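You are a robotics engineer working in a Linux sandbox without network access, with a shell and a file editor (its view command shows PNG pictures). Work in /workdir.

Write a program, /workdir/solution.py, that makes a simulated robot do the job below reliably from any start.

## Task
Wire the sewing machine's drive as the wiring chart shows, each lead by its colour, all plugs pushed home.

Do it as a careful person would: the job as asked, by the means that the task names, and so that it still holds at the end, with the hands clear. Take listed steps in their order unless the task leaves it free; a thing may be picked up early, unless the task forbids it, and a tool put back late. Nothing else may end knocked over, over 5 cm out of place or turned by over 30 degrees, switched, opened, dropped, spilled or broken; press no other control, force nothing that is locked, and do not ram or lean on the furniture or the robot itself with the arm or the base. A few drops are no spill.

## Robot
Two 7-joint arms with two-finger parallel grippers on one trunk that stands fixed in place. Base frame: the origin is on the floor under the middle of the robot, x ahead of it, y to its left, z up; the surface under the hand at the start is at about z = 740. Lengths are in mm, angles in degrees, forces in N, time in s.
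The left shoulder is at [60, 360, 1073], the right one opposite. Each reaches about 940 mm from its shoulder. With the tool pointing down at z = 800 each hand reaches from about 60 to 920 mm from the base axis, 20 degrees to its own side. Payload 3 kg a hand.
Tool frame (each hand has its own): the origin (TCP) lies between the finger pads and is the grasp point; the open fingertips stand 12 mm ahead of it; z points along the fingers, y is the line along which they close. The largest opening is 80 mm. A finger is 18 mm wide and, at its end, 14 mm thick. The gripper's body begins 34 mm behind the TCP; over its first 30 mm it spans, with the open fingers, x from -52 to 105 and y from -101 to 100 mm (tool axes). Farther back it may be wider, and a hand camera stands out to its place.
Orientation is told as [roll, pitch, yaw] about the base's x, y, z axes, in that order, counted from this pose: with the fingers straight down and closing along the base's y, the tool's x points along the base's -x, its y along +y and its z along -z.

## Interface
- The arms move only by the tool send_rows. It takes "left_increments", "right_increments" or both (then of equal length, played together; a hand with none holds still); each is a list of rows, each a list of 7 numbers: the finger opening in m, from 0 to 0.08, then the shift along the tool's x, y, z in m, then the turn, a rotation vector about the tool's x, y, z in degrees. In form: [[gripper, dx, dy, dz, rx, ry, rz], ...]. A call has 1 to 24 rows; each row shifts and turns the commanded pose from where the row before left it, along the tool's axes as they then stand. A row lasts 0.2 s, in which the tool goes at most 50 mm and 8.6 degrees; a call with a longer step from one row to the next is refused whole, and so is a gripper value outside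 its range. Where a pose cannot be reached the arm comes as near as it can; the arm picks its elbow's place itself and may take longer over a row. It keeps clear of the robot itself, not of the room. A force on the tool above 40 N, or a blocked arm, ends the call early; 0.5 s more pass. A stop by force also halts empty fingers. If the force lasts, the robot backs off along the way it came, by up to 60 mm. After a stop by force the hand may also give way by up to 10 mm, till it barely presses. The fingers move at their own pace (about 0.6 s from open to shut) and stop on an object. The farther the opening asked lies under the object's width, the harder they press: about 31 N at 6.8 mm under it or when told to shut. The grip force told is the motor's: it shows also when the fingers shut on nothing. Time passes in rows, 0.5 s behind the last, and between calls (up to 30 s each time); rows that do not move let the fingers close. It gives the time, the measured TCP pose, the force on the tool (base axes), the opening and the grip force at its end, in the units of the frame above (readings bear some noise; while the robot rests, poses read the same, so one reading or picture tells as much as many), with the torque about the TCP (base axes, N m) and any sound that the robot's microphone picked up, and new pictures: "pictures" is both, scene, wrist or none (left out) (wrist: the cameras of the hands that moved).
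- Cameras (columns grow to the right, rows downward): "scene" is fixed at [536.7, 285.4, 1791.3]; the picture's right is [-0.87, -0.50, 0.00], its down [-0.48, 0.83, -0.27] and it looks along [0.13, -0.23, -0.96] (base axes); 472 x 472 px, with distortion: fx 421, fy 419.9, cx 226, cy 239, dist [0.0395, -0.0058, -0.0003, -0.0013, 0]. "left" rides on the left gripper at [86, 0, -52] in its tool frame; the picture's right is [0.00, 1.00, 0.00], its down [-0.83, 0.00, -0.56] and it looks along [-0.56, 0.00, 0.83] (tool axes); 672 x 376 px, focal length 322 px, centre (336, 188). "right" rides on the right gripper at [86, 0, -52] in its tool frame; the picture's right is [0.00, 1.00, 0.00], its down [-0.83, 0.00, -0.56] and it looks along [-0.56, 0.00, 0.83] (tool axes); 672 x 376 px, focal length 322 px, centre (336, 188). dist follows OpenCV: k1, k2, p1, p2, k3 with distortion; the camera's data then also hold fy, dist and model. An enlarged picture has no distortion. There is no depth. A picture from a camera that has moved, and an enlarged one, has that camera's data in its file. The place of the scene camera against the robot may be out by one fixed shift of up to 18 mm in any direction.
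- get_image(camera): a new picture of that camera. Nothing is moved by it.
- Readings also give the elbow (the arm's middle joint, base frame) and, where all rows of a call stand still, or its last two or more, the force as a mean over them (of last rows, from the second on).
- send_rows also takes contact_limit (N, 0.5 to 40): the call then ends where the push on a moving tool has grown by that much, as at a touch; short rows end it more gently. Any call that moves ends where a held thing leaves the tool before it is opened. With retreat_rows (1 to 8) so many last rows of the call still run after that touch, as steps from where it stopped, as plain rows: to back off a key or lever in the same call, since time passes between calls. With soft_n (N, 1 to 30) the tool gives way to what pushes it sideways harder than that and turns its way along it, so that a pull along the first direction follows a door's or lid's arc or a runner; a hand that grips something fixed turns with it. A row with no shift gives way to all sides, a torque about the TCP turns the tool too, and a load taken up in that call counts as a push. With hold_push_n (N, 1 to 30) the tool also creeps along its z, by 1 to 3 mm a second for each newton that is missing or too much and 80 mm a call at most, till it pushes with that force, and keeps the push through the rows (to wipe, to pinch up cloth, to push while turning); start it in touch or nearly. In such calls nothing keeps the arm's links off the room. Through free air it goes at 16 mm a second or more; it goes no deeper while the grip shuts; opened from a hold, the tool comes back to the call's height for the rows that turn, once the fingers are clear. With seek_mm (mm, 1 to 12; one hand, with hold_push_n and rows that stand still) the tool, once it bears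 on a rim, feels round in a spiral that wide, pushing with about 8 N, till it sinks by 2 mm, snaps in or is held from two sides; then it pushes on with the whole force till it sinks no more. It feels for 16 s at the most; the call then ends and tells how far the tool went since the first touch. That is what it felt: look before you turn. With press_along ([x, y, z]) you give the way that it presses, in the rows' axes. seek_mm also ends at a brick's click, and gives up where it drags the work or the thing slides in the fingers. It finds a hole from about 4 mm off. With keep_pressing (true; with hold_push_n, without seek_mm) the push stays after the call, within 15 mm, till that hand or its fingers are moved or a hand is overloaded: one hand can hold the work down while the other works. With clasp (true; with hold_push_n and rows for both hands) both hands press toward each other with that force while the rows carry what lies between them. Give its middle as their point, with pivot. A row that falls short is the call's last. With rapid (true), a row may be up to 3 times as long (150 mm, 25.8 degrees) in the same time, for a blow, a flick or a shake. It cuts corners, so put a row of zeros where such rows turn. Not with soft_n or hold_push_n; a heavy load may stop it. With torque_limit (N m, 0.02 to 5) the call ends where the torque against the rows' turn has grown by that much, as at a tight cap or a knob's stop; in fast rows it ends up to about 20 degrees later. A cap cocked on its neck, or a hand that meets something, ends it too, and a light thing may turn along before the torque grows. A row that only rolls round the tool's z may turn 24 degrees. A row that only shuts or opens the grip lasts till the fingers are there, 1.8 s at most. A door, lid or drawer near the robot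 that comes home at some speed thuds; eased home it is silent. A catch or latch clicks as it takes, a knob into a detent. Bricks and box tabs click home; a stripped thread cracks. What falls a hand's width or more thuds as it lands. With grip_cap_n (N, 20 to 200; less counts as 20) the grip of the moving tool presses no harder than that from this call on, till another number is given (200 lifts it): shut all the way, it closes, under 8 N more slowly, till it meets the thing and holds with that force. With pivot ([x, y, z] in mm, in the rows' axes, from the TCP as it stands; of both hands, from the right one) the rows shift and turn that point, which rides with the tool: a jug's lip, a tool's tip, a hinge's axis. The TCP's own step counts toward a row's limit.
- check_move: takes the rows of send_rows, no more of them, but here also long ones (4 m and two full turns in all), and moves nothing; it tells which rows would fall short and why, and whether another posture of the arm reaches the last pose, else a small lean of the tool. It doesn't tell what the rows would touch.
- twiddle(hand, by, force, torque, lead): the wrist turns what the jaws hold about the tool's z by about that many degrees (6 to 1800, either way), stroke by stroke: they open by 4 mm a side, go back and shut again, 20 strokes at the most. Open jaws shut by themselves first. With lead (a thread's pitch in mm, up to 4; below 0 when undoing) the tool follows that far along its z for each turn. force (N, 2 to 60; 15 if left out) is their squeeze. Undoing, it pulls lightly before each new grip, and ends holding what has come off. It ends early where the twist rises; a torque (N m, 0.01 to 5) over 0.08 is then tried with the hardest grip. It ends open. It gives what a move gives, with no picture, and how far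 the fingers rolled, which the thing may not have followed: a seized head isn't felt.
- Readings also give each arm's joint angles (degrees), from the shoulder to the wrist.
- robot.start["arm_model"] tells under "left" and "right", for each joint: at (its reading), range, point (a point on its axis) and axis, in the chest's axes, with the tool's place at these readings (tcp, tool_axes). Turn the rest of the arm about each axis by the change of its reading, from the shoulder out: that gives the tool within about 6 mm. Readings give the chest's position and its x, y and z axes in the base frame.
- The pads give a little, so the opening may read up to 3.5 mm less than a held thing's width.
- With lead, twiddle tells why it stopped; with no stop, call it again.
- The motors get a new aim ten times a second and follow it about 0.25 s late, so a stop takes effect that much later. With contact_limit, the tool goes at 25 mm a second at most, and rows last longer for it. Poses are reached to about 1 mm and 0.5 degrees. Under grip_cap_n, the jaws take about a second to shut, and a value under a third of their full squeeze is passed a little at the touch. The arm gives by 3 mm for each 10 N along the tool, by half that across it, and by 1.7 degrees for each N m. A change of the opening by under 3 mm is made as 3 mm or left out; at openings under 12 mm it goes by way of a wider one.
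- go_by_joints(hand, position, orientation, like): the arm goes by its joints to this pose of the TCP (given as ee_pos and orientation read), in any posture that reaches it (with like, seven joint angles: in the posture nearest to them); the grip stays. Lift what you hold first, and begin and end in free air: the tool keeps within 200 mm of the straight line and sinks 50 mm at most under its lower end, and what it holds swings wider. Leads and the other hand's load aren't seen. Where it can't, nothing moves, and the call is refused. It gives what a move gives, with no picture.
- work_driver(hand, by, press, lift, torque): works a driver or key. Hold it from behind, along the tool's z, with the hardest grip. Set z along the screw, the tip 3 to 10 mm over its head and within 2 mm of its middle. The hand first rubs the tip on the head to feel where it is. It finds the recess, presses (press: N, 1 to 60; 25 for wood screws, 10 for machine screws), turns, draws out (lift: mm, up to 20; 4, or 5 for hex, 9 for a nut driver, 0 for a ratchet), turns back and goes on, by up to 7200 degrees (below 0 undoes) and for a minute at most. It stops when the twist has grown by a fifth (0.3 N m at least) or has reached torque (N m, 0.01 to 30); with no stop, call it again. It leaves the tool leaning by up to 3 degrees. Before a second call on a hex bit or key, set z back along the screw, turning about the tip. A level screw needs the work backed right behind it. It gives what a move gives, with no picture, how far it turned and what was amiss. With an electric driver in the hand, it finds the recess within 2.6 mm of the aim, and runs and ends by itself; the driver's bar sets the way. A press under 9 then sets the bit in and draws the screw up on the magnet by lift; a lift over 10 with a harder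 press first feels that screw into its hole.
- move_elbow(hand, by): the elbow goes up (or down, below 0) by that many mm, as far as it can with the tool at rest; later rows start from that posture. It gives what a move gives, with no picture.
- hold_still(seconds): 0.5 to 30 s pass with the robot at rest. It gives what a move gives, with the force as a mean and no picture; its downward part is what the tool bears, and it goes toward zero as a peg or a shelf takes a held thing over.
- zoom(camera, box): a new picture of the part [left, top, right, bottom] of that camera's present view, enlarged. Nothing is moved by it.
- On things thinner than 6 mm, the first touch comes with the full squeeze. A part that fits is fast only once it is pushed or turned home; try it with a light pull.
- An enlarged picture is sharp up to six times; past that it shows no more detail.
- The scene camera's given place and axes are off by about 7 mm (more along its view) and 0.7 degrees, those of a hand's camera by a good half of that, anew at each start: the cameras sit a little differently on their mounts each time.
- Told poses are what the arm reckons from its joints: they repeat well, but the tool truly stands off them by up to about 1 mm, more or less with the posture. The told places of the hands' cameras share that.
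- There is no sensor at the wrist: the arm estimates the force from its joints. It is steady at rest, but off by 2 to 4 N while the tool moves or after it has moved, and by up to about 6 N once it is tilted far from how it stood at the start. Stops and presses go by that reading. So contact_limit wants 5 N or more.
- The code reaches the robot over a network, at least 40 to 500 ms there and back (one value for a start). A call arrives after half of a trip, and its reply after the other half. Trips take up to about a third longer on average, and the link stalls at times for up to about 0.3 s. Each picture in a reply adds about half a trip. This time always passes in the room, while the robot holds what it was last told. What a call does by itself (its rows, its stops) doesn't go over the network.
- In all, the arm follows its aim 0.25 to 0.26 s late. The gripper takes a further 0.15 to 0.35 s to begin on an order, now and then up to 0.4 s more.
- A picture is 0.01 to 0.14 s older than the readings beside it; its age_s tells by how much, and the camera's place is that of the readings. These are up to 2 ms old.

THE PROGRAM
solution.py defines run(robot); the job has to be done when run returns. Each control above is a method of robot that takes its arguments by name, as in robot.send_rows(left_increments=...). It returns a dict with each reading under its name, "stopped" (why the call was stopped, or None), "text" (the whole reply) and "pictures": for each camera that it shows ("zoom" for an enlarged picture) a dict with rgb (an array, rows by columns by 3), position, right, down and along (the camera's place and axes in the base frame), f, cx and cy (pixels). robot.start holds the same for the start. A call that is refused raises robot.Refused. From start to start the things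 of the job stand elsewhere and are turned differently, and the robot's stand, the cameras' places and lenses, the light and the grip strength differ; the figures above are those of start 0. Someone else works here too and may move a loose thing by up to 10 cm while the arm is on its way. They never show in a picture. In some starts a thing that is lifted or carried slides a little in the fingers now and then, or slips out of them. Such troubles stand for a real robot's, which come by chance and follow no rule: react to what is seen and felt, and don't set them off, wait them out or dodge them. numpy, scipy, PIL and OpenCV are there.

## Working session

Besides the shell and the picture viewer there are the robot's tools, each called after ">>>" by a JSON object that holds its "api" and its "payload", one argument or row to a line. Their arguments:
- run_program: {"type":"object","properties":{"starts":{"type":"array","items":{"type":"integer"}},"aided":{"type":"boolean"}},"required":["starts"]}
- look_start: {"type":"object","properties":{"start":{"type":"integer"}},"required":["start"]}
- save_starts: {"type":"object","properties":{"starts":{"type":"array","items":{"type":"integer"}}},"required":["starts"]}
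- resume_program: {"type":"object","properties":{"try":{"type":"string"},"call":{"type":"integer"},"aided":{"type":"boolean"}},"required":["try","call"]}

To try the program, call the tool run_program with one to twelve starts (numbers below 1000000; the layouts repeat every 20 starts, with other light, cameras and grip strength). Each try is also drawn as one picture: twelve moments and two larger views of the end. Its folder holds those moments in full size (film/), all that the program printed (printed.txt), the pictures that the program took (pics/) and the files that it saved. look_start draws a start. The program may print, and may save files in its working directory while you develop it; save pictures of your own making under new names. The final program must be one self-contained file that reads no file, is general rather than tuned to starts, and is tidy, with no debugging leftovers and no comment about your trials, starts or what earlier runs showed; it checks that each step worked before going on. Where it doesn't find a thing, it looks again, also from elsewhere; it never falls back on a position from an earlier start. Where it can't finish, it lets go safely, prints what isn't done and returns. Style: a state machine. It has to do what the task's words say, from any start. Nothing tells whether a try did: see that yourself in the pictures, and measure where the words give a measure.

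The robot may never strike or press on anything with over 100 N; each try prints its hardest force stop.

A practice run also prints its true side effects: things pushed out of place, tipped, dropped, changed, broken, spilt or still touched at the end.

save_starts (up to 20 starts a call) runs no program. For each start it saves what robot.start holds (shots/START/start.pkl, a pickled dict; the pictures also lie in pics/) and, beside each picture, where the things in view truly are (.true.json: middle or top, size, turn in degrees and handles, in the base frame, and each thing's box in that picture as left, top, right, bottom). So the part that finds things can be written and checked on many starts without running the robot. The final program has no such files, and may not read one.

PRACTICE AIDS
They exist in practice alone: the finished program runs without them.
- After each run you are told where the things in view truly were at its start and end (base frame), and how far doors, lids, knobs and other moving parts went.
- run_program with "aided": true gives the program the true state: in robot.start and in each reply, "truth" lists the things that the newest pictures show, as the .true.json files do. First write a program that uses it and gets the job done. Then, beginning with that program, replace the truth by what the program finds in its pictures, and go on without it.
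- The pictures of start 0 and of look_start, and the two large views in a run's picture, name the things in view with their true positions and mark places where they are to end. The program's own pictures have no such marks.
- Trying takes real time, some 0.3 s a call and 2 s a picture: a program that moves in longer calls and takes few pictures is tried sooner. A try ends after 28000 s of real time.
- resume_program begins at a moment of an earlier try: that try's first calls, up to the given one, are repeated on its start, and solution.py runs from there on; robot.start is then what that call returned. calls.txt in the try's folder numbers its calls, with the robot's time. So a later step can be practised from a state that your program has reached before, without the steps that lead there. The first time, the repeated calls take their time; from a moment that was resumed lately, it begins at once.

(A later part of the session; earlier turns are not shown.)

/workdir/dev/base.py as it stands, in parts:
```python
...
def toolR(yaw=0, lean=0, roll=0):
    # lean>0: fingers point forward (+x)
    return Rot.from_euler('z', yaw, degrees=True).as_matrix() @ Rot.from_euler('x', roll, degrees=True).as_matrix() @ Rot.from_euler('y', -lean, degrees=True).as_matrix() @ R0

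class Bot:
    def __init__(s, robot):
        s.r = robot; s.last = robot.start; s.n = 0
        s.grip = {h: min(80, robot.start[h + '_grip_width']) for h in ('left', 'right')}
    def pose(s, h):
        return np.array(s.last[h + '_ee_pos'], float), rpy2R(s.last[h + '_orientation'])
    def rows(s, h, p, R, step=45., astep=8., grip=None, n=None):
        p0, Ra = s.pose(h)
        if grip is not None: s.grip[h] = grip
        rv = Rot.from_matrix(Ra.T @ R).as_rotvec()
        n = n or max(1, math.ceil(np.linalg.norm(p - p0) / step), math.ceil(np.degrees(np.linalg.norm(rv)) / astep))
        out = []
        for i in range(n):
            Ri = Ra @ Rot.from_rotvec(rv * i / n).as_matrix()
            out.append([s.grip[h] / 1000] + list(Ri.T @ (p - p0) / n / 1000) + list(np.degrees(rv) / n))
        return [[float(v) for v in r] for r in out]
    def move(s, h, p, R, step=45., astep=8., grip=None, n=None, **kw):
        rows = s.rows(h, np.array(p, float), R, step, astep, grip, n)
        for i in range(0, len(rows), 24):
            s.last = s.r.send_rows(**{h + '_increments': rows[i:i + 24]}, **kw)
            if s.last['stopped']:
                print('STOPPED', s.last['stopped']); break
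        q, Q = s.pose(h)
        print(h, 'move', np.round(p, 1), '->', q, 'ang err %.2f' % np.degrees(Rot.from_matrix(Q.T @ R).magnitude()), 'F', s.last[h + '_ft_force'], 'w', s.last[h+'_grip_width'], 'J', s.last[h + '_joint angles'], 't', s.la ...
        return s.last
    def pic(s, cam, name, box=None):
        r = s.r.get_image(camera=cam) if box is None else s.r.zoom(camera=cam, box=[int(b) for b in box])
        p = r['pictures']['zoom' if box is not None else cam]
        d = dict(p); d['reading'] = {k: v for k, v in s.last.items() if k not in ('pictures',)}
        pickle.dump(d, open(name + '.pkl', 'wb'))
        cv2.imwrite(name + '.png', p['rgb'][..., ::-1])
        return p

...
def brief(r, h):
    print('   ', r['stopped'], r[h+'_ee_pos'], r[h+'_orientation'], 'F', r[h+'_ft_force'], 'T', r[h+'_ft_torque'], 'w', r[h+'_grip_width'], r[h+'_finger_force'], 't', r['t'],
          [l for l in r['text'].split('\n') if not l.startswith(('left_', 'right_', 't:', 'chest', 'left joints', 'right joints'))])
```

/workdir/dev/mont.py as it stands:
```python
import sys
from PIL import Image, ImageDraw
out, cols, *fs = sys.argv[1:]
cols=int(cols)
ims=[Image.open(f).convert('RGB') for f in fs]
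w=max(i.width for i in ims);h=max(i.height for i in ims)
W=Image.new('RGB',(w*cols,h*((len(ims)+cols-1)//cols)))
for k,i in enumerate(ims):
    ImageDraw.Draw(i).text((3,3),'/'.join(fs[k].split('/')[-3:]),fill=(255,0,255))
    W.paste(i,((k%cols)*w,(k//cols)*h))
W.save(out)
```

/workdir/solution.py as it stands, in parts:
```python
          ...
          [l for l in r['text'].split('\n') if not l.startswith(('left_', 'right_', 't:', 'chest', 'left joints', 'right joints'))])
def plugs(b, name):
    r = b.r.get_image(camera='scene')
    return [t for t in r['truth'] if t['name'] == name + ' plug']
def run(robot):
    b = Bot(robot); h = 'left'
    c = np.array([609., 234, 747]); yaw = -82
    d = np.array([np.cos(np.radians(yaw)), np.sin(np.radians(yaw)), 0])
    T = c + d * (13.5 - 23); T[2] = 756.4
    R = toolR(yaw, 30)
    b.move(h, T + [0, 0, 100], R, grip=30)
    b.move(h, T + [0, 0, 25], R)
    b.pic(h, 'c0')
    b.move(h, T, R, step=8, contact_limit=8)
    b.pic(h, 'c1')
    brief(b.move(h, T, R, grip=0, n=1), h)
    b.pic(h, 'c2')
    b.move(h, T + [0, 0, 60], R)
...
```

>>> {"api": "run_program", "payload": {
  "starts": [0],
  "aided": true
}}

```text
start 0: the program ran to its end; ended at 33 s after 44 calls; force stops 0; side effects: drive yellow lead a is still touched; picture: runs/005_start0/film.png
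truly, at the start (base frame, mm): red lead middle [710.0, 291.0, 743.0]; red plug middle [697.0, 145.0, 749.0], turned -23.0 degrees; red plug middle [664.0, 159.0, 749.0], turned -23.0 degrees; yellow lead middle [574.0, 377.0, 744.0]; yellow plug middle [609.0, 234.0, 747.0], turned 8.0 degrees; yellow plug middle [573.0, 235.0, 747.0], turned 5.0 degrees; green lead middle [541.0, 336.0, 743.0]; green plug middle [532.0, 192.0, 747.0], turned -9.0 degrees; green plug middle [497.0, 199.0, 747.0], turned -9.0 degrees; blue lead middle [617.0, -113.0, 744.0]; blue plug middle [700.0, 0.0, 747.0], turned -24.0 degrees; blue plug middle [668.0, 28.0, 747.0], turned -28.0 degrees; black lead middle [601.0, -60.0, 744.0]; black plug middle [609.0, 80.0, 746.0], turned 6.0 degrees; black plug middle [573.0, 81.0, 746.0], turned 1.0 degrees; white lead middle [481.0, -168.0, 743.0]
truly, at the end (base frame, mm): red lead middle [710.0, 291.0, 743.0]; red plug middle [697.0, 145.0, 749.0], turned -23.0 degrees; red plug middle [664.0, 159.0, 749.0], turned -23.0 degrees; yellow lead middle [593.0, 302.0, 748.0]; yellow plug middle [719.0, 199.0, 764.0], turned 90.0 degrees; yellow plug middle [572.0, 194.0, 748.0], turned 32.0 degrees; green lead middle [541.0, 336.0, 743.0]; green plug middle [532.0, 192.0, 747.0], turned -9.0 degrees; green plug middle [497.0, 199.0, 747.0], turned -9.0 degrees; blue lead middle [617.0, -113.0, 744.0]; blue plug middle [700.0, 0.0, 747.0], turned -24.0 degrees; blue plug middle [668.0, 28.0, 747.0], turned -28.0 degrees; black lead middle [601.0, -60.0, 744.0]; black plug middle [609.0, 80.0, 746.0], turned 6.0 degrees; black plug middle [573.0, 81.0, 746.0], turned 1.0 degrees; white lead middle [481.0, -168.0, 743.0]
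0.02, -0.11, 0.26] w 15.9 30.9 t 25.9 []
[{'name': 'yellow plug', 'centre': [719.0, 200.0, 764.0], 'size': [17.0, 14.0, 51.0], 'yaw': 90.0, 'tilt': 90, 'foot_top_z': [757.0, 771.0]}, {'name': 'yellow plug', 'centre': [573.0, 196.0, 748.0], 'size': [17.0, 14.0, 51.0], 'yaw': 33.0, 'tilt': 87, 'foot_top_z': [739.0, 756.0]}]
left move [713.  199.5 781.4] -> [709.7 199.5 781.1] ang err 0.20 F [-11.6, 0.1, 3.1] w 15.9 J [17.4, 53.5, 5.8, 81.1, 138.6, -22.0, -124.9] t 27.4
    None [709.7, 199.5, 781.1] [0.1, -29.9, -0.2] F [-11.6, 0.1, 3.1] T [-0.07, 0.02, 0.28] w 15.9 30.9 t 27.4 []
[{'name': 'yellow plug', 'centre': [719.0, 200.0, 764.0], 'size': [17.0, 14.0, 51.0], 'yaw': 90.0, 'tilt': 90, 'foot_top_z': [757.0, 771.0]}, {'name': 'yellow plug', 'centre': [572.0, 194.0, 748.0], 'size': [17.0, 14.0, 51.0], 'yaw': 32.0, 'tilt': 87, 'foot_top_z': [739.0, 756.0]}]
left move [716.  199.5 781.4] -> [712.2 199.5 781.3] ang err 0.71 F [-22.1, 1.7, 2.2] w 15.9 J [16.0, 54.5, 7.6, 79.3, 138.4, -23.6, -125.9] t 29.0
    None [712.2, 199.5, 781.3] [0.1, -29.3, -0.1] F [-22.1, 1.7, 2.2] T [-0.06, 0.04, 0.2] w 15.9 30.8 t 29.0 []
[{'name': 'yellow plug', 'centre': [719.0, 199.0, 764.0], 'size': [17.0, 14.0, 51.0], 'yaw': 90.0, 'tilt': 90, 'foot_top_z': [757.0, 771.0]}, {'name': 'yellow plug', 'centre': [572.0, 194.0, 748.0], 'size': [17.0, 14.0, 51.0], 'yaw': 32.0, 'tilt': 87, 'foot_top_z': [739.0, 756.0]}]
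left move [719.  199.5 781.4] -> [718.7 199.2 782.4] ang err 0.35 F [-22.1, 2.0, 5.5] w 15.9 J [16.4, 55.0, 7.1, 78.2, 137.9, -23.3, -125.2] t 30.6
    None [718.7, 199.2, 782.4] [0.1, -30.3, 0.1] F [-22.1, 2.0, 5.5] T [0.13, 0.24, 0.16] w 15.9 31.4 t 30.6 []
[{'name': 'yellow plug', 'centre': [719.0, 199.0, 765.0], 'size': [17.0, 14.0, 51.0], 'yaw': 90.0, 'tilt': 87, 'foot_top_z': [757.0, 773.0]}, {'name': 'yellow plug', 'centre': [572.0, 194.0, 748.0], 'size': [17.0, 14.0, 51.0], 'yaw': 32.0, 'tilt': 87, 'foot_top_z': [739.0, 756.0]}]
left move [722.  199.5 781.4] -> [721.8 199.3 780.9] ang err 0.28 F [-22.0, 1.1, 5.0] w 15.9 J [15.2, 55.9, 8.5, 76.9, 137.5, -24.1, -126.4] t 32.1
    None [721.8, 199.3, 780.9] [0.1, -30.1, -0.3] F [-22.0, 1.1, 5.0] T [0.15, 0.15, 0.07] w 15.9 31.1 t 32.1 []
[{'name': 'yellow plug', 'centre': [719.0, 199.0, 764.0], 'size': [17.0, 14.0, 51.0], 'yaw': 90.0, 'tilt': 90, 'foot_top_z': [757.0, 771.0]}, {'name': 'yellow plug', 'centre': [572.0, 194.0, 748.0], 'size': [17.0, 14.0, 51.0], 'yaw': 32.0, 'tilt': 87, 'foot_top_z': [739.0, 756.0]}]
```

```bash
cd /workdir/runs/005_start0; cut -c1-170 printed.txt | head -32; python3 ../../dev/mont.py ../../v/m.png 2 c0.png c1.png c2.png c3.png c4.png c5.png c6.png c6z.png d3.png d7.png
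```

```text
left move [607.7 243.4 856.4] -> [607.6 241.9 856.4] ang err 0.22 F [-1.3, 0.0, 2.0] w 29.4 J [4.4, 21.3, 3.5, 126.5, 52.8, 35.5, -119.4] t 2.8
left move [607.7 243.4 781.4] -> [607.5 244.8 782.1] ang err 0.10 F [-2.4, -0.8, 0.5] w 29.4 J [2.2, 31.7, 6.3, 122.9, 58.8, 30.2, -127.5] t 3.9
STOPPED stopped in row 4 (left hand): the force on the tool changed by as much as was asked; the commanded pose now lies on the row's line, as far along as the tool got
left move [607.7 243.4 756.4] -> [607.8 243.8 768.8] ang err 0.17 F [-1.9, 0.8, 2.1] w 29.4 J [1.9, 33.7, 6.9, 122.0, 59.5, 29.3, -128.4] t 5.8
left move [607.7 243.4 756.4] -> [610.  244.3 763.9] ang err 0.26 F [-1.1, -0.4, 18.2] w 15.9 J [1.6, 34.7, 7.3, 121.3, 60.0, 28.8, -129.2] t 7.4
    None [610.0, 244.3, 763.9] [0.2, -30.0, -81.9] F [-1.1, -0.4, 18.2] T [0.01, 0.09, 0.21] w 15.9 31.0 t 7.4 []
left move [607.7 243.4 816.4] -> [605.7 242.7 809.1] ang err 0.37 F [0.3, -0.8, -0.3] w 15.9 J [2.5, 27.7, 6.0, 124.8, 55.8, 32.0, -124.0] t 8.8
[{'name': 'yellow plug', 'centre': [606.0, 233.0, 792.0], 'size': [17.0, 14.0, 51.0], 'yaw': 8.0, 'tilt': 90, 'foot_top_z': [785.0, 799.0]}, {'name': 'yellow plug', 'cent
left move [620 200 815] -> [619.9 200.8 814.9] ang err 0.36 F [-0.2, -0.7, 0.3] w 15.9 J [36.4, 37.1, -11.5, 108.4, 139.2, -11.2, -112.8] t 12.1
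left move [695.  199.5 806.4] -> [694.5 199.3 806.7] ang err 0.51 F [-1.7, 0.5, 0.7] w 15.9 J [16.3, 47.9, 8.5, 88.4, 132.3, -21.9, -117.9] t 13.2
left move [695.  199.5 781.4] -> [695.4 199.4 781.1] ang err 0.54 F [-1.4, -0.6, 1.4] w 15.9 J [19.3, 50.5, 5.2, 88.1, 130.4, -19.5, -114.7] t 14.4
[{'name': 'yellow plug', 'centre': [705.0, 199.0, 764.0], 'size': [17.0, 14.0, 51.0], 'yaw': 89.0, 'tilt': 90, 'foot_top_z': [756.0, 771.0]}]
right move [702.4 -20.8 970.7] -> [702.8 -21.3 971.2] ang err 0.32 F [-0.1, 0.7, 0.4] w 79.9 J [-4.7, 34.3, 33.0, 98.9, 25.6, 35.3, -81.5] t 18.0
right move [702.4 -20.8 890.7] -> [702.1 -20.4 890.1] ang err 0.37 F [1.4, 1.3, -0.5] w 79.9 J [-3.9, 42.7, 32.8, 98.9, 25.5, 28.6, -85.5] t 19.4
left move [701.  199.5 781.4] -> [700.9 199.6 782. ] ang err 0.37 F [-0.7, -0.4, 1.0] w 15.9 J [17.0, 51.4, 7.7, 86.2, 130.4, -20.8, -115.9] t 21.2
    None [700.9, 199.6, 782.0] [-0.4, -29.9, 0.3] F [-0.7, -0.4, 1.0] T [0.0, -0.09, 0.03] w 15.9 30.6 t 21.2 []
[{'name': 'yellow plug', 'centre': [710.0, 199.0, 765.0], 'size': [17.0, 14.0, 51.0], 'yaw': 90.0, 'tilt': 90, 'foot_top_z': [758.0, 772.0]}, {'name': 'yellow plug', 'cen
left move [704.  199.5 781.4] -> [703.8 199.7 780.6] ang err 0.46 F [-0.9, 0.3, 1.9] w 15.9 J [19.6, 52.5, 3.2, 83.2, 139.3, -20.7, -123.6] t 22.8
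    None [703.8, 199.7, 780.6] [0.5, -30.0, -0.1] F [-0.9, 0.3, 1.9] T [0.14, 0.14, 0.19] w 15.9 31.2 t 22.8 []
[{'name': 'yellow plug', 'centre': [714.0, 199.0, 764.0], 'size': [17.0, 14.0, 51.0], 'yaw': 90.0, 'tilt': 90, 'foot_top_z': [757.0, 771.0]}, {'name': 'yellow plug', 'cen
left move [707.  199.5 781.4] -> [707.3 199.  782.3] ang err 0.28 F [-1.1, 0.5, 1.9] w 15.9 J [17.9, 52.8, 5.2, 82.1, 139.2, -21.4, -124.5] t 24.3
    None [707.3, 199.0, 782.3] [-0.3, -29.9, 0.2] F [-1.1, 0.5, 1.9] T [-0.04, 0.02, 0.04] w 15.9 31.2 t 24.3 []
[{'name': 'yellow plug', 'centre': [717.0, 199.0, 765.0], 'size': [17.0, 14.0, 51.0], 'yaw': 90.0, 'tilt': 90, 'foot_top_z': [758.0, 772.0]}, {'name': 'yellow plug', 'cen
left move [710.  199.5 781.4] -> [709.7 199.6 781.1] ang err 0.33 F [-2.5, -0.4, 1.4] w 15.9 J [17.3, 53.5, 5.8, 81.1, 139.0, -21.9, -124.8] t 25.9
    None [709.7, 199.6, 781.1] [-0.2, -29.8, 0.3] F [-2.5, -0.4, 1.4] T [-0.02, -0.11, 0.26] w 15.9 30.9 t 25.9 []
[{'name': 'yellow plug', 'centre': [719.0, 200.0, 764.0], 'size': [17.0, 14.0, 51.0], 'yaw': 90.0, 'tilt': 90, 'foot_top_z': [757.0, 771.0]}, {'name': 'yellow plug', 'cen
left move [713.  199.5 781.4] -> [709.7 199.5 781.1] ang err 0.20 F [-11.6, 0.1, 3.1] w 15.9 J [17.4, 53.5, 5.8, 81.1, 138.6, -22.0, -124.9] t 27.4
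    None [709.7, 199.5, 781.1] [0.1, -29.9, -0.2] F [-11.6, 0.1, 3.1] T [-0.07, 0.02, 0.28] w 15.9 30.9 t 27.4 []
[{'name': 'yellow plug', 'centre': [719.0, 200.0, 764.0], 'size': [17.0, 14.0, 51.0], 'yaw': 90.0, 'tilt': 90, 'foot_top_z': [757.0, 771.0]}, {'name': 'yellow plug', 'cen
left move [716.  199.5 781.4] -> [712.2 199.5 781.3] ang err 0.71 F [-22.1, 1.7, 2.2] w 15.9 J [16.0, 54.5, 7.6, 79.3, 138.4, -23.6, -125.9] t 29.0
    None [712.2, 199.5, 781.3] [0.1, -29.3, -0.1] F [-22.1, 1.7, 2.2] T [-0.06, 0.04, 0.2] w 15.9 30.8 t 29.0 []
[{'name': 'yellow plug', 'centre': [719.0, 199.0, 764.0], 'size': [17.0, 14.0, 51.0], 'yaw': 90.0, 'tilt': 90, 'foot_top_z': [757.0, 771.0]}, {'name': 'yellow plug', 'cen
```

View /workdir/v/m.png

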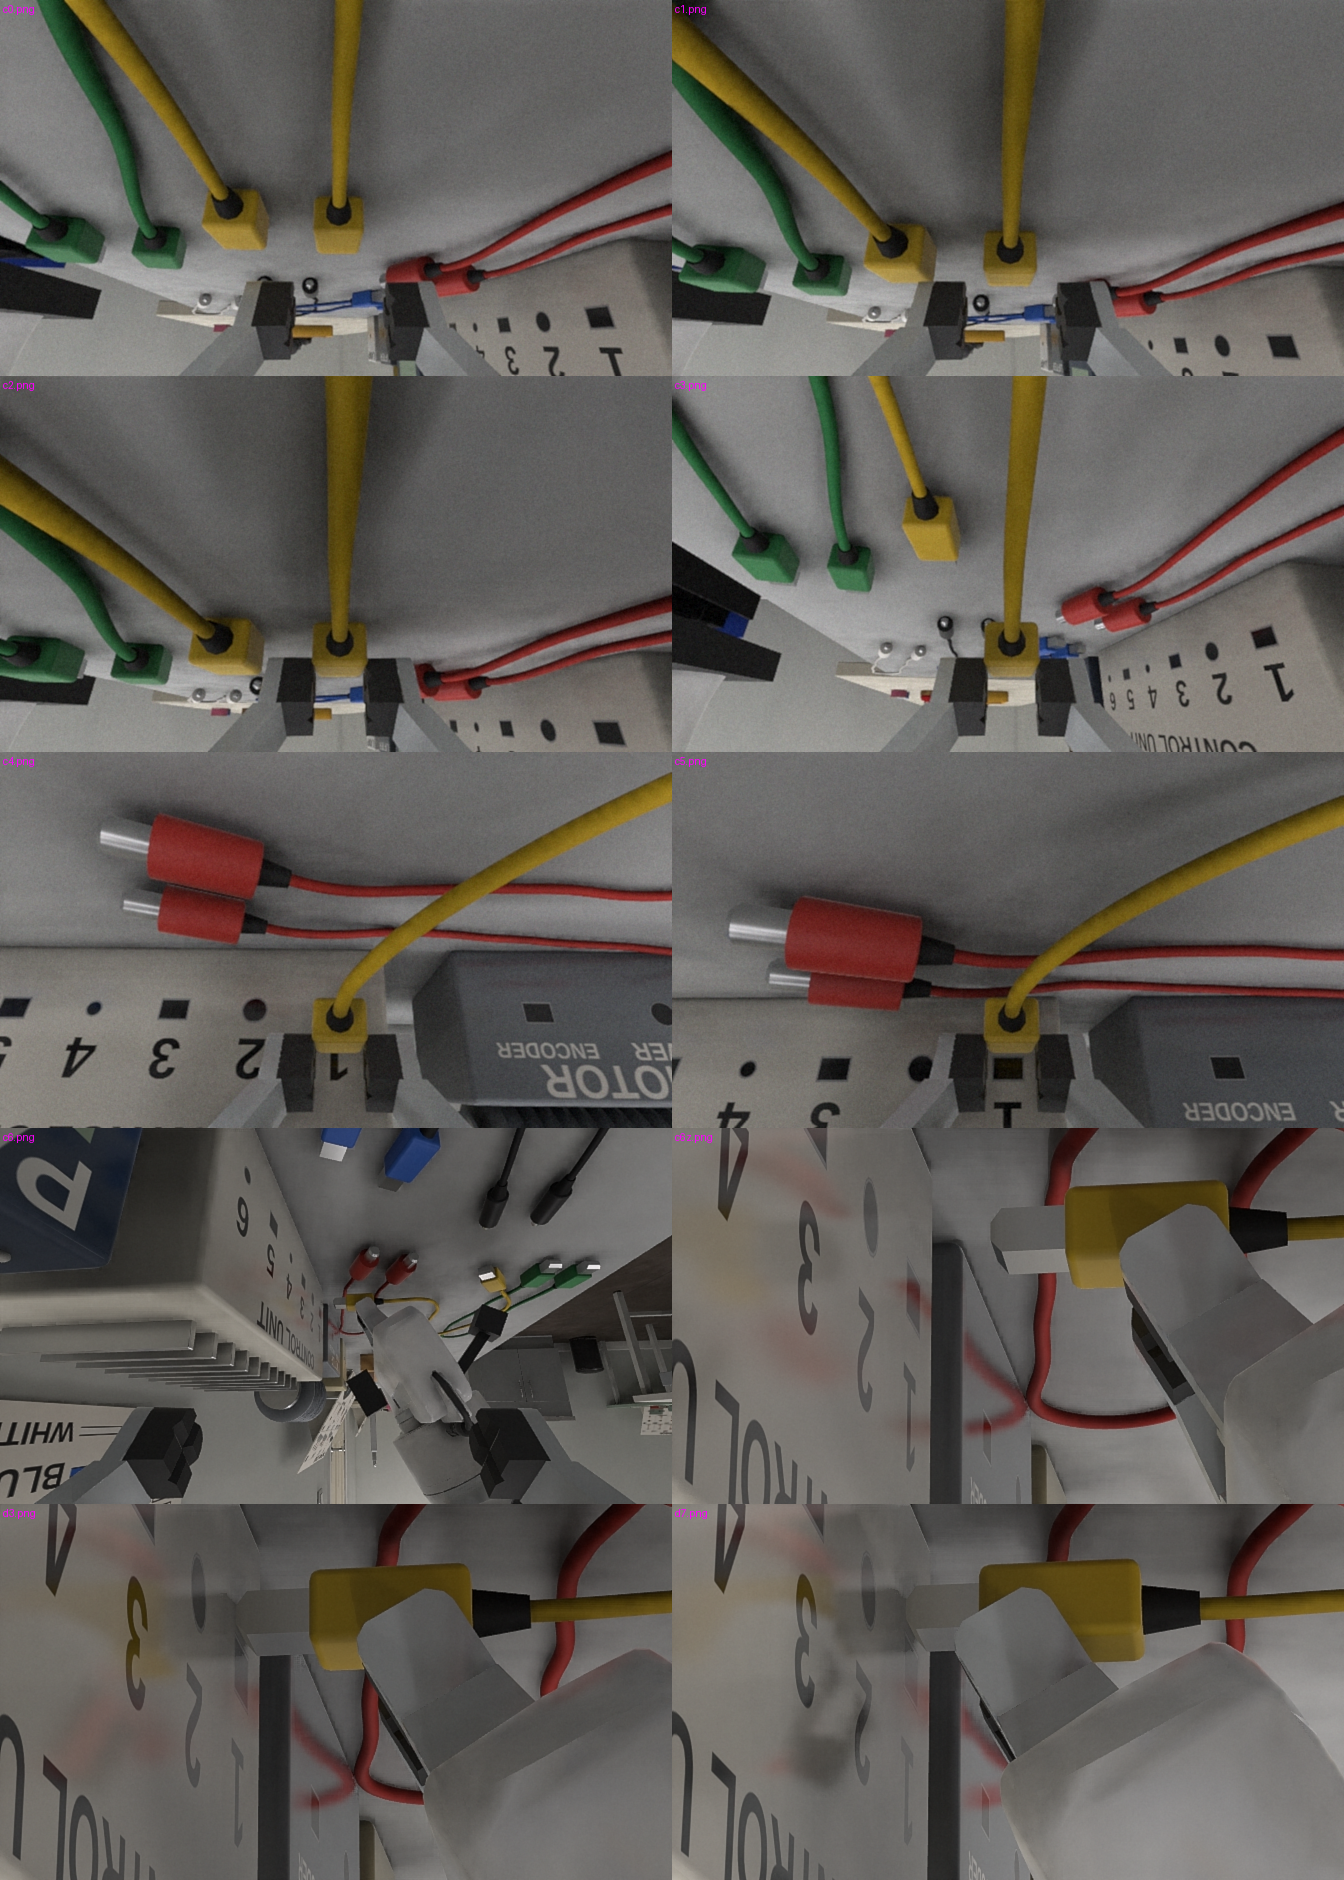

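```bash
cd /workdir; python3 - <<'EOF'
s=open('dev/base.py').read()
s=s.replace("""        s.grip = {h""","""        s.cmd = {h: s.pose(h) for h in ('left', 'right')}
        s.grip = {h""")
s=s.replace("p0, Ra = s.pose(h)","p0, Ra = s.cmd[h]")
s=s.replace("""print('STOPPED', s.last['stopped']); break
""","""print('STOPPED', s.last['stopped']); break
        s.cmd[h] = s.pose(h) if s.last['stopped'] else (np.array(p, float), R)
        if not s.verbose: return s.last
""")
s=s.replace("s.n = 0","s.n = 0; s.verbose = True")
s+='''
def plugs(b, name):
    r = b.r.get_image(camera='scene')
    return [(t['centre'], t['yaw'], t['tilt']) for t in r['truth'] if t['name'] == name + ' plug']
def pick(b, h, c, yaw, lean=30, back=9.5, op=23):
    c = np.array(c, float)
    d = np.array([np.cos(np.radians(yaw)), np.sin(np.radians(yaw)), 0])
    T = c - d * back; T[2] = 741.2 + 12 * np.cos(np.radians(lean)) + 9 * np.sin(np.radians(lean))
    R = toolR(yaw, lean)
    b.move(h, T + [0, 0, 100], R, grip=op)
    b.move(h, T + [0, 0, 25], R)
    b.move(h, T, R, step=8, contact_limit=8)
    brief(b.move(h, T, R, grip=0, n=1), h)
    b.move(h, T + [0, 0, 60], R)
    return T[2] - c[2]
'''
open('dev/base.py','w').write(s)
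EOF
cat > dev/e4.py <<'EOF'
def run(robot):
    b = Bot(robot); h = 'left'
    dz = pick(b, h, [609., 234, 747], -82)
    print(plugs(b, 'yellow'))
    b.pic(h, 'c3')
    R = toolR(0, 30)
    b.move(h, [620, 200, 815], R)
    S = np.array([744.5, 199.5, 772])
    b.move(h, S + [-35 - 15, 0, dz], R)
    print(plugs(b, 'yellow'))
    b.verbose = False
    for oy, oz in [(0, 6), (0, 4), (0, 3), (0, 2), (0, -6), (0, -4), (0, -3), (0, -2), (6, 0), (4, 0), (3, 0), (2, 0), (-6, 0), (-4, 0), (-3, 0), (-2, 0)]:
        b.move(h, S + [-35 - 4, oy, dz + oz], R, n=3)
        r = b.move(h, S + [-35 + 3.5, oy, dz + oz], R, n=5)
        print(oy, oz, r[h + '_ee_pos'], r[h + '_ft_force'], plugs(b, 'yellow')[0], r['stopped'])
        b.move(h, S + [-35 - 4, oy, dz + oz], R, n=3)
    b.move(h, S + [-35 - 4, 0, dz], R, n=3)
    for k in range(11):
        brief(b.move(h, S + [-35 + 2 * k, 0, dz], R, n=2), h)
        print(plugs(b, 'yellow')[0])
    brief(b.move(h, S + [-35 + 12, 0, dz], R, n=2), h)
    brief(b.move(h, S + [-35 + 12, 0, dz], R, n=1, grip=22), h)
    b.move(h, S + [-35 - 20, 0, dz + 40], R)
    print(plugs(b, 'yellow'))
    b.pic(h, 'c4')
EOF
cat dev/base.py dev/e4.py > solution.py
```

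```text
(no output)
```

>>> {"api": "run_program", "payload": {
  "starts": [0],
  "aided": true
}}

```text
start 0: the program ran to its end; ended at 105 s after 102 calls; force stops 0; side effects: none; picture: runs/006_start0/film.png
truly, at the start (base frame, mm): red lead middle [710.0, 291.0, 743.0]; red plug middle [697.0, 145.0, 749.0], turned -23.0 degrees; red plug middle [664.0, 159.0, 749.0], turned -23.0 degrees; yellow lead middle [574.0, 377.0, 744.0]; yellow plug middle [609.0, 234.0, 747.0], turned 8.0 degrees; yellow plug middle [573.0, 235.0, 747.0], turned 5.0 degrees; green lead middle [541.0, 336.0, 743.0]; green plug middle [532.0, 192.0, 747.0], turned -9.0 degrees; green plug middle [497.0, 199.0, 747.0], turned -9.0 degrees; blue lead middle [617.0, -113.0, 744.0]; blue plug middle [700.0, 0.0, 747.0], turned -24.0 degrees; blue plug middle [668.0, 28.0, 747.0], turned -28.0 degrees; black lead middle [601.0, -60.0, 744.0]; black plug middle [609.0, 80.0, 746.0], turned 6.0 degrees; black plug middle [573.0, 81.0, 746.0], turned 1.0 degrees; white lead middle [481.0, -168.0, 743.0]
truly, at the end (base frame, mm): red lead middle [710.0, 291.0, 743.0]; red plug middle [697.0, 145.0, 749.0], turned -23.0 degrees; red plug middle [664.0, 159.0, 749.0], turned -23.0 degrees; yellow lead middle [600.0, 302.0, 750.0]; yellow plug middle [726.0, 198.0, 774.0], turned 90.0 degrees; green lead middle [541.0, 336.0, 743.0]; blue lead middle [617.0, -113.0, 744.0]; blue plug middle [700.0, 0.0, 747.0], turned -24.0 degrees; blue plug middle [668.0, 28.0, 747.0], turned -28.0 degrees; black lead middle [601.0, -60.0, 744.0]; black plug middle [609.0, 80.0, 746.0], turned 6.0 degrees; white lead middle [481.0, -168.0, 743.0]; white plug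 middle [538.0, -38.0, 746.0], turned -16.0 degrees; white plug middle [503.0, -28.0, 746.0], turned -16.0 degrees; square mast middle [700.0, 605.0, 856.0], turned -90.0 degrees
0 [710.5, 203.0, 781.9] [-5.3, -0.9, 1.4] ([719.0, 203.0, 772.0], 90.0, 89) None
3 0 [710.6, 202.3, 782.0] [-4.2, -1.8, 2.7] ([719.0, 202.0, 772.0], 90.0, 89) None
2 0 [710.5, 201.1, 781.4] [-4.1, -0.3, 0.6] ([719.0, 201.0, 772.0], 90.0, 89) None
-6 0 [710.5, 194.0, 781.8] [-4.0, 1.5, -0.2] ([719.0, 194.0, 772.0], 90.0, 89) None
-4 0 [710.8, 195.5, 781.7] [-3.4, -0.8, -0.3] ([719.0, 196.0, 772.0], 90.0, 89) None
-3 0 [710.6, 196.2, 781.7] [-2.2, -2.1, 0.7] ([719.0, 196.0, 772.0], 90.0, 89) None
-2 0 [711.1, 197.5, 781.5] [-1.4, -0.8, -0.6] ([720.0, 197.0, 773.0], 90.0, 89) None
    None [707.3, 199.6, 781.5] [0.2, -29.9, -0.1] F [-1.7, -0.7, -0.1] T [0.05, -0.15, 0.25] w 16.2 31.7 t 86.9 []
([716.0, 200.0, 772.0], 90.0, 89)
    None [709.4, 199.3, 781.7] [0.2, -29.9, -0.1] F [-2.1, -1.2, 1.0] T [0.11, -0.06, 0.33] w 16.2 30.7 t 88.3 []
([718.0, 199.0, 772.0], 90.0, 89)
    None [710.7, 199.5, 781.9] [0.2, -29.9, 0.0] F [-5.5, -0.9, 1.8] T [0.19, -0.01, 0.18] w 16.2 31.2 t 89.6 []
([719.0, 200.0, 772.0], 90.0, 89)
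    None [710.7, 199.5, 782.0] [0.2, -29.8, 0.0] F [-8.6, -1.1, 2.2] T [0.2, 0.01, 0.19] w 16.2 31.6 t 90.9 []
([719.0, 200.0, 772.0], 90.0, 89)
    None [710.8, 199.4, 782.1] [0.3, -29.6, 0.1] F [-15.1, -0.9, 3.6] T [0.24, 0.02, 0.23] w 16.2 30.9 t 92.2 []
([719.0, 200.0, 772.0], 90.0, 89)
    None [710.9, 199.2, 782.1] [0.3, -29.4, 0.1] F [-21.1, -0.6, 4.7] T [0.23, 0.04, 0.28] w 16.2 30.7 t 93.5 []
([719.0, 199.0, 772.0], 90.0, 89)
    None [710.8, 198.7, 782.0] [0.4, -29.2, 0.2] F [-27.3, -0.1, 6.0] T [0.19, 0.07, 0.36] w 16.2 30.8 t 94.9 []
([719.0, 199.0, 772.0], 91.0, 88)
    None [711.0, 198.3, 782.0] [0.4, -29.0, 0.3] F [-33.6, 0.0, 6.4] T [0.18, 0.06, 0.36] w 16.2 31.5 t 96.2 []
([720.0, 199.0, 772.0], 91.0, 88)
    None [711.8, 198.1, 781.5] [0.5, -28.9, 0.4] F [-36.0, 0.3, 6.3] T [0.16, 0.1, 0.5] w 16.5 31.3 t 97.5 []
([720.0, 199.0, 772.0], 92.0, 89)
    None [723.1, 197.9, 782.8] [0.2, -29.8, -0.2] F [-8.6, -2.7, 3.9] T [-0.03, -0.01, 0.15] w 16.2 31.0 t 98.8 []
([727.0, 198.0, 774.0], 90.0, 90)
    None [724.0, 197.7, 782.8] [0.2, -29.7, -0.2] F [-14.5, -2.4, 5.6] T [-0.04, -0.01, 0.2] w 16.2 31.1 t 100.2 []
([728.0, 198.0, 774.0], 90.0, 90)
    None [722.7, 197.9, 782.6] [0.0, -30.2, -0.3] F [4.3, -5.2, 1.5] T [0.0, -0.02, 0.04] w 16.2 31.2 t 101.5 []
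    None [721.9, 198.1, 782.5] [0.1, -30.2, -0.4] F [-1.4, -1.4, 2.3] T [0.1, 0.08, 0.15] w 22.4 0.1 t 103.2 []
[([726.0, 198.0, 774.0], 90.0, 91), ([569.0, 194.0, 748.0], 30.0, 87)]
```

```bash
cd /workdir/runs/; d=$(ls -d 0* | tail -1); cut -c1-200 $d/printed.txt | head -34
```

```text
left move [607.7 243.4 856.1] -> [608.2 241.7 856. ] ang err 0.35 F [-1.1, -0.1, 2.1] w 22.4 J [4.4, 21.5, 3.5, 126.3, 52.6, 35.6, -119.4] t 2.8
left move [607.7 243.4 781.1] -> [607.3 242.9 780.9] ang err 0.22 F [-2.5, -0.6, 0.4] w 22.4 J [2.2, 31.9, 6.6, 122.9, 59.1, 30.0, -127.9] t 3.9
left move [607.7 243.4 756.1] -> [607.6 243.  756.5] ang err 0.20 F [-0.8, 1.1, 1.5] w 22.4 J [1.5, 35.6, 7.6, 121.2, 60.8, 28.3, -130.4] t 5.6
left move [607.7 243.4 756.1] -> [607.7 243.  756.6] ang err 0.20 F [-0.7, 1.1, 1.4] w 16.2 J [1.5, 35.6, 7.6, 121.2, 60.7, 28.3, -130.3] t 6.9
    None [607.7, 243.0, 756.6] [0.2, -30.1, -82.1] F [-0.7, 1.1, 1.4] T [0.09, 0.05, 0.03] w 16.2 31.3 t 6.9 []
left move [607.7 243.4 816.1] -> [607.4 243.6 816.2] ang err 0.10 F [-4.2, -0.9, 0.9] w 16.2 J [2.5, 26.8, 5.9, 125.0, 55.7, 32.2, -123.5] t 7.9
[([609.0, 235.0, 807.0], 8.0, 90), ([573.0, 234.0, 747.0], 6.0, 90)]
left move [620 200 815] -> [620.4 199.5 815.4] ang err 0.22 F [0.0, -0.4, 1.7] w 16.2 J [36.8, 37.1, -11.6, 108.8, 137.7, -10.9, -110.8] t 11.2
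left move [694.5 199.5 781.1] -> [694.5 199.8 781.2] ang err 0.14 F [-2.2, -1.0, 1.5] w 16.2 J [18.6, 50.5, 6.0, 88.2, 129.6, -19.8, -113.9] t 12.3
[([704.0, 200.0, 771.0], 89.0, 90), ([571.0, 200.0, 748.0], 33.0, 87)]
0 6 [710.5, 199.6, 787.4] [-9.1, -0.2, 1.8] ([719.0, 199.0, 778.0], 89.0, 90) None
0 4 [710.5, 199.7, 785.7] [-11.2, 0.7, 3.2] ([719.0, 200.0, 776.0], 90.0, 90) None
0 3 [712.7, 198.5, 784.9] [-3.7, -1.3, 0.1] ([722.0, 198.0, 775.0], 89.0, 88) None
0 2 [712.3, 198.6, 784.2] [-2.5, -1.9, -0.7] ([721.0, 199.0, 774.0], 89.0, 89) None
0 -6 [710.5, 199.5, 775.0] [-8.5, -0.6, 2.6] ([719.0, 199.0, 765.0], 90.0, 89) None
0 -4 [710.7, 199.6, 776.6] [-4.4, -0.3, 0.6] ([719.0, 200.0, 767.0], 90.0, 89) None
0 -3 [710.7, 199.5, 778.2] [-6.6, 0.2, 1.6] ([719.0, 199.0, 769.0], 90.0, 89) None
0 -2 [710.5, 199.2, 779.5] [-4.8, 0.2, 1.3] ([719.0, 199.0, 770.0], 90.0, 89) None
6 0 [710.7, 205.0, 781.8] [-3.7, 0.6, 0.3] ([719.0, 205.0, 772.0], 90.0, 89) None
4 0 [710.5, 203.0, 781.9] [-5.3, -0.9, 1.4] ([719.0, 203.0, 772.0], 90.0, 89) None
3 0 [710.6, 202.3, 782.0] [-4.2, -1.8, 2.7] ([719.0, 202.0, 772.0], 90.0, 89) None
2 0 [710.5, 201.1, 781.4] [-4.1, -0.3, 0.6] ([719.0, 201.0, 772.0], 90.0, 89) None
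-6 0 [710.5, 194.0, 781.8] [-4.0, 1.5, -0.2] ([719.0, 194.0, 772.0], 90.0, 89) None
-4 0 [710.8, 195.5, 781.7] [-3.4, -0.8, -0.3] ([719.0, 196.0, 772.0], 90.0, 89) None
-3 0 [710.6, 196.2, 781.7] [-2.2, -2.1, 0.7] ([719.0, 196.0, 772.0], 90.0, 89) None
-2 0 [711.1, 197.5, 781.5] [-1.4, -0.8, -0.6] ([720.0, 197.0, 773.0], 90.0, 89) None
    None [707.3, 199.6, 781.5] [0.2, -29.9, -0.1] F [-1.7, -0.7, -0.1] T [0.05, -0.15, 0.25] w 16.2 31.7 t 86.9 []
([716.0, 200.0, 772.0], 90.0, 89)
    None [709.4, 199.3, 781.7] [0.2, -29.9, -0.1] F [-2.1, -1.2, 1.0] T [0.11, -0.06, 0.33] w 16.2 30.7 t 88.3 []
([718.0, 199.0, 772.0], 90.0, 89)
    None [710.7, 199.5, 781.9] [0.2, -29.9, 0.0] F [-5.5, -0.9, 1.8] T [0.19, -0.01, 0.18] w 16.2 31.2 t 89.6 []
([719.0, 200.0, 772.0], 90.0, 89)
    None [710.7, 199.5, 782.0] [0.2, -29.8, 0.0] F [-8.6, -1.1, 2.2] T [0.2, 0.01, 0.19] w 16.2 31.6 t 90.9 []
([719.0, 200.0, 772.0], 90.0, 89)
```

```bash
cd /workdir; cat > dev/e5.py <<'EOF'
def seek_in(b, h, name, S, dz, reach, off):
    R = toolR(0, 30)
    b.move(h, [S[0] - 120, S[1], 830], R)
    b.move(h, S + [-reach - 4, off[0], dz + off[1]], R)
    print('before', plugs(b, name))
    b.pic(h, name + '_in')
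    r = b.r.send_rows(**{h + '_increments': [[0, 0, 0, 0, 0, 0, 0]] * 6}, hold_push_n=20, seek_mm=5, press_along=[float(v) for v in R.T @ [1, 0, 0]])
    b.last = r; brief(r, h); print(plugs(b, name))
    r = b.r.hold_still(seconds=1); b.last = r; brief(r, h)
    b.cmd[h] = b.pose(h)
    p = b.pose(h)[0]
    b.verbose = False
    for k in range(1, 5):
        r = b.move(h, p + [2.5 * k, 0, 0], R, n=2); brief(r, h)
        if r['stopped']: break
    print(plugs(b, name))
    p = b.pose(h)[0]
    brief(b.move(h, p, R, n=2), h)
    brief(b.move(h, p, R, n=1, grip=22), h)
    b.verbose = True
    b.move(h, p + [-10, 0, 60], R)
    print('end', plugs(b, name))
def run(robot):
    b = Bot(robot); h = 'left'
    dz = pick(b, h, [609., 234, 747], -82)
    seek_in(b, h, 'yellow', np.array([744.5, 198, 774]), dz, 35, (2, -2.5))
    # diagonal grasp of the nearer red plug
    b.move(h, [600, 200, 900], toolR(-30, 30))
    T = np.array([664, 159, 758.]); R = toolR(-55, 30)
    b.move(h, T + [0, 0, 60], R, grip=48)
    b.move(h, T, R, step=8, contact_limit=8)
    b.pic(h, 'r0')
    brief(b.move(h, T, R, grip=0, n=1), h)
    b.pic(h, 'r1'); print(plugs(b, 'red'))
    b.move(h, T + [0, 0, 20], R)
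    b.move(h, [630, 100, 778], toolR(-20, 30))
    b.move(h, [630, 100, 759], toolR(-20, 30))
    b.move(h, [630, 100, 759], toolR(-20, 30), grip=45, n=1)
    b.move(h, [630, 100, 859], toolR(-20, 30))
    b.pic(h, 'r2'); print(plugs(b, 'red'))
    b.move(h, [550, 380, 950], toolR(0, 0))
    h = 'right'
    print(plugs(b, 'black'))
    dz = pick(b, h, [573., 81, 746.5], 91, back=8, op=20)
    seek_in(b, h, 'black', np.array([744.5, 82.5, 774]), dz, 32, (2, -2))
EOF
cat dev/base.py dev/e5.py > solution.py
```

```text
(no output)
```

>>> {"api": "run_program", "payload": {
  "starts": [0],
  "aided": true
}}

```text
start 0: the program ran to its end; ended at 74 s after 58 calls; force stops 0; side effects: none; picture: runs/007_start0/film.png
truly, at the start (base frame, mm): red lead middle [710.0, 291.0, 743.0]; red plug middle [697.0, 145.0, 749.0], turned -23.0 degrees; red plug middle [664.0, 159.0, 749.0], turned -23.0 degrees; yellow lead middle [574.0, 377.0, 744.0]; yellow plug middle [609.0, 234.0, 747.0], turned 8.0 degrees; yellow plug middle [573.0, 235.0, 747.0], turned 5.0 degrees; green lead middle [541.0, 336.0, 743.0]; green plug middle [532.0, 192.0, 747.0], turned -9.0 degrees; green plug middle [497.0, 199.0, 747.0], turned -9.0 degrees; blue lead middle [617.0, -113.0, 744.0]; blue plug middle [700.0, 0.0, 747.0], turned -24.0 degrees; blue plug middle [668.0, 28.0, 747.0], turned -28.0 degrees; black lead middle [601.0, -60.0, 744.0]; black plug middle [609.0, 80.0, 746.0], turned 6.0 degrees; black plug middle [573.0, 81.0, 746.0], turned 1.0 degrees; white lead middle [481.0, -168.0, 743.0]
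truly, at the end (base frame, mm): red lead middle [657.0, 248.0, 743.0]; red plug middle [709.0, 110.0, 749.0], turned -4.0 degrees; red plug middle [628.0, 104.0, 749.0], turned -8.0 degrees; yellow lead middle [607.0, 300.0, 750.0]; yellow plug middle [732.0, 198.0, 774.0], turned 89.0 degrees; green lead middle [541.0, 336.0, 743.0]; blue lead middle [588.0, -92.0, 744.0]; blue plug middle [696.0, 3.0, 747.0], turned -53.0 degrees; blue plug middle [667.0, 28.0, 747.0], turned -33.0 degrees; black lead middle [608.0, -43.0, 745.0]; black plug middle [608.0, 92.0, 747.0], turned 14.0 degrees; black plug middle [682.0, 74.0, 747.0], turned -47.0 degrees; white lead middle [481.0, -168.0, 743.0]; square mast middle [700.0, 605.0, 856.0], turned -90.0 degrees
7, 53.0, 32.7, 107.4, 8.2, 11.4, -73.9] t 53.3
    None [573.7, 73.7, 756.3] [-0.1, -30.0, 90.8] F [0.9, 2.0, -0.2] T [-0.26, 0.17, 0.21] w 11.9 30.7 t 53.3 []
right move [573.1  73.  816.1] -> [573.   73.6 815.5] ang err 0.22 F [0.4, 1.3, -1.2] w 11.9 J [4.4, 45.1, 35.1, 110.9, 9.1, 15.5, -71.5] t 54.3
right move [624.5  82.5 830. ] -> [621.2  81.9 827.3] ang err 4.30 F [-6.1, -2.1, -10.1] w 11.9 J [80.8, 54.8, -41.7, 103.5, 37.0, 12.2, 20.5] t 57.4
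right move [708.5  84.5 781.6] -> [625.3  82.9 825.2] ang err 4.16 F [-6.8, -0.5, -8.7] w 11.9 J [80.3, 55.5, -41.7, 102.5, 36.9, 12.6, 20.7] t 58.3
before [([608.0, 91.0, 747.0], 14.0, 90)]
    stopped in row 6 (left hand): the arm was blocked (arm near the other arm); the commanded pose is now the measured one [679.9, 77.8, 811.8] [0.7, -22.4, -0.7] F [0.2, 2.0, -2.0] T [-0.04, 0.13, -0.11] w 11.9 31.1 t 63.3 ["right hand out of reach, approached as far as the arm can: row 4, 5, 6 (row 4: the arm would meet the robot's body; short by 0.0 mm and 0.0 degrees)", 'the right tool went since the first touch: [55.0, -4.9, -13.5]', 'stops so far: 1', 'stopped in row 6 (left hand): the arm was blocked (arm near the other arm); the commanded pose is now the measured one']
[([609.0, 92.0, 747.0], 14.0, 90), ([684.0, 79.0, 801.0], -91.0, 83)]
    None [679.3, 78.9, 811.9] [0.8, -22.4, -0.6] F [-0.7, 1.0, -1.7] T [0.1, 0.06, -0.02] w 11.9 30.6 t 65.2 ['stops so far: 1']
    None [682.5, 78.5, 812.0] [-0.3, -30.0, -0.1] F [0.0, 2.3, -1.7] T [-0.04, 0.05, -0.15] w 11.9 31.1 t 66.3 ['stops so far: 1']
    None [683.9, 79.1, 812.1] [-0.2, -29.9, -0.1] F [0.2, 1.4, -1.7] T [0.04, 0.17, -0.15] w 11.9 31.0 t 67.6 ['stops so far: 1']
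    None [686.7, 79.0, 812.2] [-0.2, -29.9, -0.1] F [0.2, 1.6, -2.9] T [0.06, 0.2, -0.13] w 11.9 31.0 t 68.7 ['stops so far: 1']
    None [689.4, 79.0, 812.4] [-0.2, -30.0, -0.1] F [-0.6, 1.4, -2.8] T [0.04, 0.16, -0.03] w 11.9 30.8 t 69.7 ['stops so far: 1']
[([609.0, 92.0, 747.0], 14.0, 90), ([695.0, 79.0, 802.0], -90.0, 90)]
    None [689.3, 79.0, 813.2] [-0.2, -29.9, -0.1] F [-0.3, 1.8, -3.1] T [0.0, 0.15, -0.03] w 11.9 30.5 t 71.0 ['stops so far: 1']
    None [689.3, 79.1, 813.3] [-0.2, -30.0, -0.1] F [-0.1, 1.9, -2.9] T [0.0, 0.16, -0.04] w 21.9 0.0 t 72.3 ['stops so far: 1']
right move [679.4  79.  872.4] -> [679.4  78.7 872.4] ang err 0.14 F [-0.4, 1.4, -2.1] w 21.9 J [71.8, 52.7, -40.3, 93.7, 22.7, 21.8, 30.7] t 73.4
end [([608.0, 92.0, 747.0], 14.0, 90), ([682.0, 74.0, 747.0], -47.0, 88)]
```

```bash
cd /workdir/runs/; d=$(ls -d 0* | tail -1); grep -v "^left move\|^right move" $d/printed.txt | cut -c1-400 | head -24
```

```text
    None [607.9, 242.6, 755.9] [0.0, -29.9, -82.0] F [-0.9, 0.9, 1.2] T [0.01, -0.04, 0.08] w 16.2 31.3 t 7.1 []
before [([714.0, 201.0, 771.0], 89.0, 90), ([571.0, 197.0, 748.0], 33.0, 87)]
    stopped in row 6 (left hand): it sank and bears again, or is held from two sides; the commanded pose is now the measured one [723.8, 197.6, 782.5] [0.0, -28.0, 0.3] F [-2.3, -0.8, 0.2] T [-0.06, -0.3, 0.01] w 16.2 31.3 t 17.6 ['the left tool went since the first touch: [11.9, -1.1, 1.4]', 'heard: snap', 'stopped in row 6 (left hand): it sank and bears again, or is held from two sides; the comm
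[([732.0, 198.0, 774.0], 90.0, 91)]
    None [723.8, 197.6, 782.5] [0.1, -28.1, 0.3] F [-2.9, -0.7, 1.0] T [-0.04, -0.35, 0.0] w 16.2 30.9 t 19.6 []
    None [723.7, 197.6, 781.7] [0.1, -29.3, 0.2] F [-9.9, 0.6, 1.7] T [-0.11, -0.19, 0.17] w 16.2 31.4 t 20.6 []
    None [723.8, 197.5, 781.7] [0.2, -29.2, 0.2] F [-19.1, 2.4, 4.5] T [-0.08, -0.22, 0.18] w 16.2 31.5 t 21.7 []
    None [723.8, 197.5, 781.8] [0.3, -29.0, 0.1] F [-26.1, 2.7, 5.1] T [-0.08, -0.16, 0.14] w 16.2 31.0 t 22.8 []
    None [723.9, 197.5, 782.0] [0.4, -28.7, 0.1] F [-32.2, 3.7, 5.8] T [-0.05, -0.09, 0.12] w 16.2 31.5 t 23.8 []
[([732.0, 198.0, 773.0], 90.0, 91)]
    None [723.8, 197.6, 781.7] [0.1, -29.6, 0.2] F [-4.1, -0.1, 0.2] T [0.06, -0.08, 0.28] w 16.2 30.8 t 25.2 []
    None [724.4, 198.1, 781.9] [0.1, -30.0, 0.2] F [-1.8, 0.0, 0.5] T [-0.02, -0.27, 0.16] w 22.4 0.1 t 26.4 []
end [([732.0, 198.0, 773.0], 90.0, 92)]
    None [665.0, 158.4, 758.8] [0.2, -30.0, -54.9] F [-0.9, 0.0, 1.3] T [0.17, -0.05, 0.09] w 39.4 31.2 t 37.2 []
[([698.0, 145.0, 749.0], -21.0, 90), ([666.0, 162.0, 750.0], -22.0, 90)]
[([705.0, 112.0, 749.0], -12.0, 90), ([628.0, 104.0, 749.0], -8.0, 90)]
[([608.0, 80.0, 746.0], 6.0, 90), ([573.0, 81.0, 746.0], 1.0, 90)]
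    None [573.7, 73.7, 756.3] [-0.1, -30.0, 90.8] F [0.9, 2.0, -0.2] T [-0.26, 0.17, 0.21] w 11.9 30.7 t 53.3 []
before [([608.0, 91.0, 747.0], 14.0, 90)]
    stopped in row 6 (left hand): the arm was blocked (arm near the other arm); the commanded pose is now the measured one [679.9, 77.8, 811.8] [0.7, -22.4, -0.7] F [0.2, 2.0, -2.0] T [-0.04, 0.13, -0.11] w 11.9 31.1 t 63.3 ["right hand out of reach, approached as far as the arm can: row 4, 5, 6 (row 4: the arm would meet the robot's body; short by 0.0 mm and 0.0 degrees)", 'the right tool went si
[([609.0, 92.0, 747.0], 14.0, 90), ([684.0, 79.0, 801.0], -91.0, 83)]
    None [679.3, 78.9, 811.9] [0.8, -22.4, -0.6] F [-0.7, 1.0, -1.7] T [0.1, 0.06, -0.02] w 11.9 30.6 t 65.2 ['stops so far: 1']
    None [682.5, 78.5, 812.0] [-0.3, -30.0, -0.1] F [0.0, 2.3, -1.7] T [-0.04, 0.05, -0.15] w 11.9 31.1 t 66.3 ['stops so far: 1']
    None [683.9, 79.1, 812.1] [-0.2, -29.9, -0.1] F [0.2, 1.4, -1.7] T [0.04, 0.17, -0.15] w 11.9 31.0 t 67.6 ['stops so far: 1']
```

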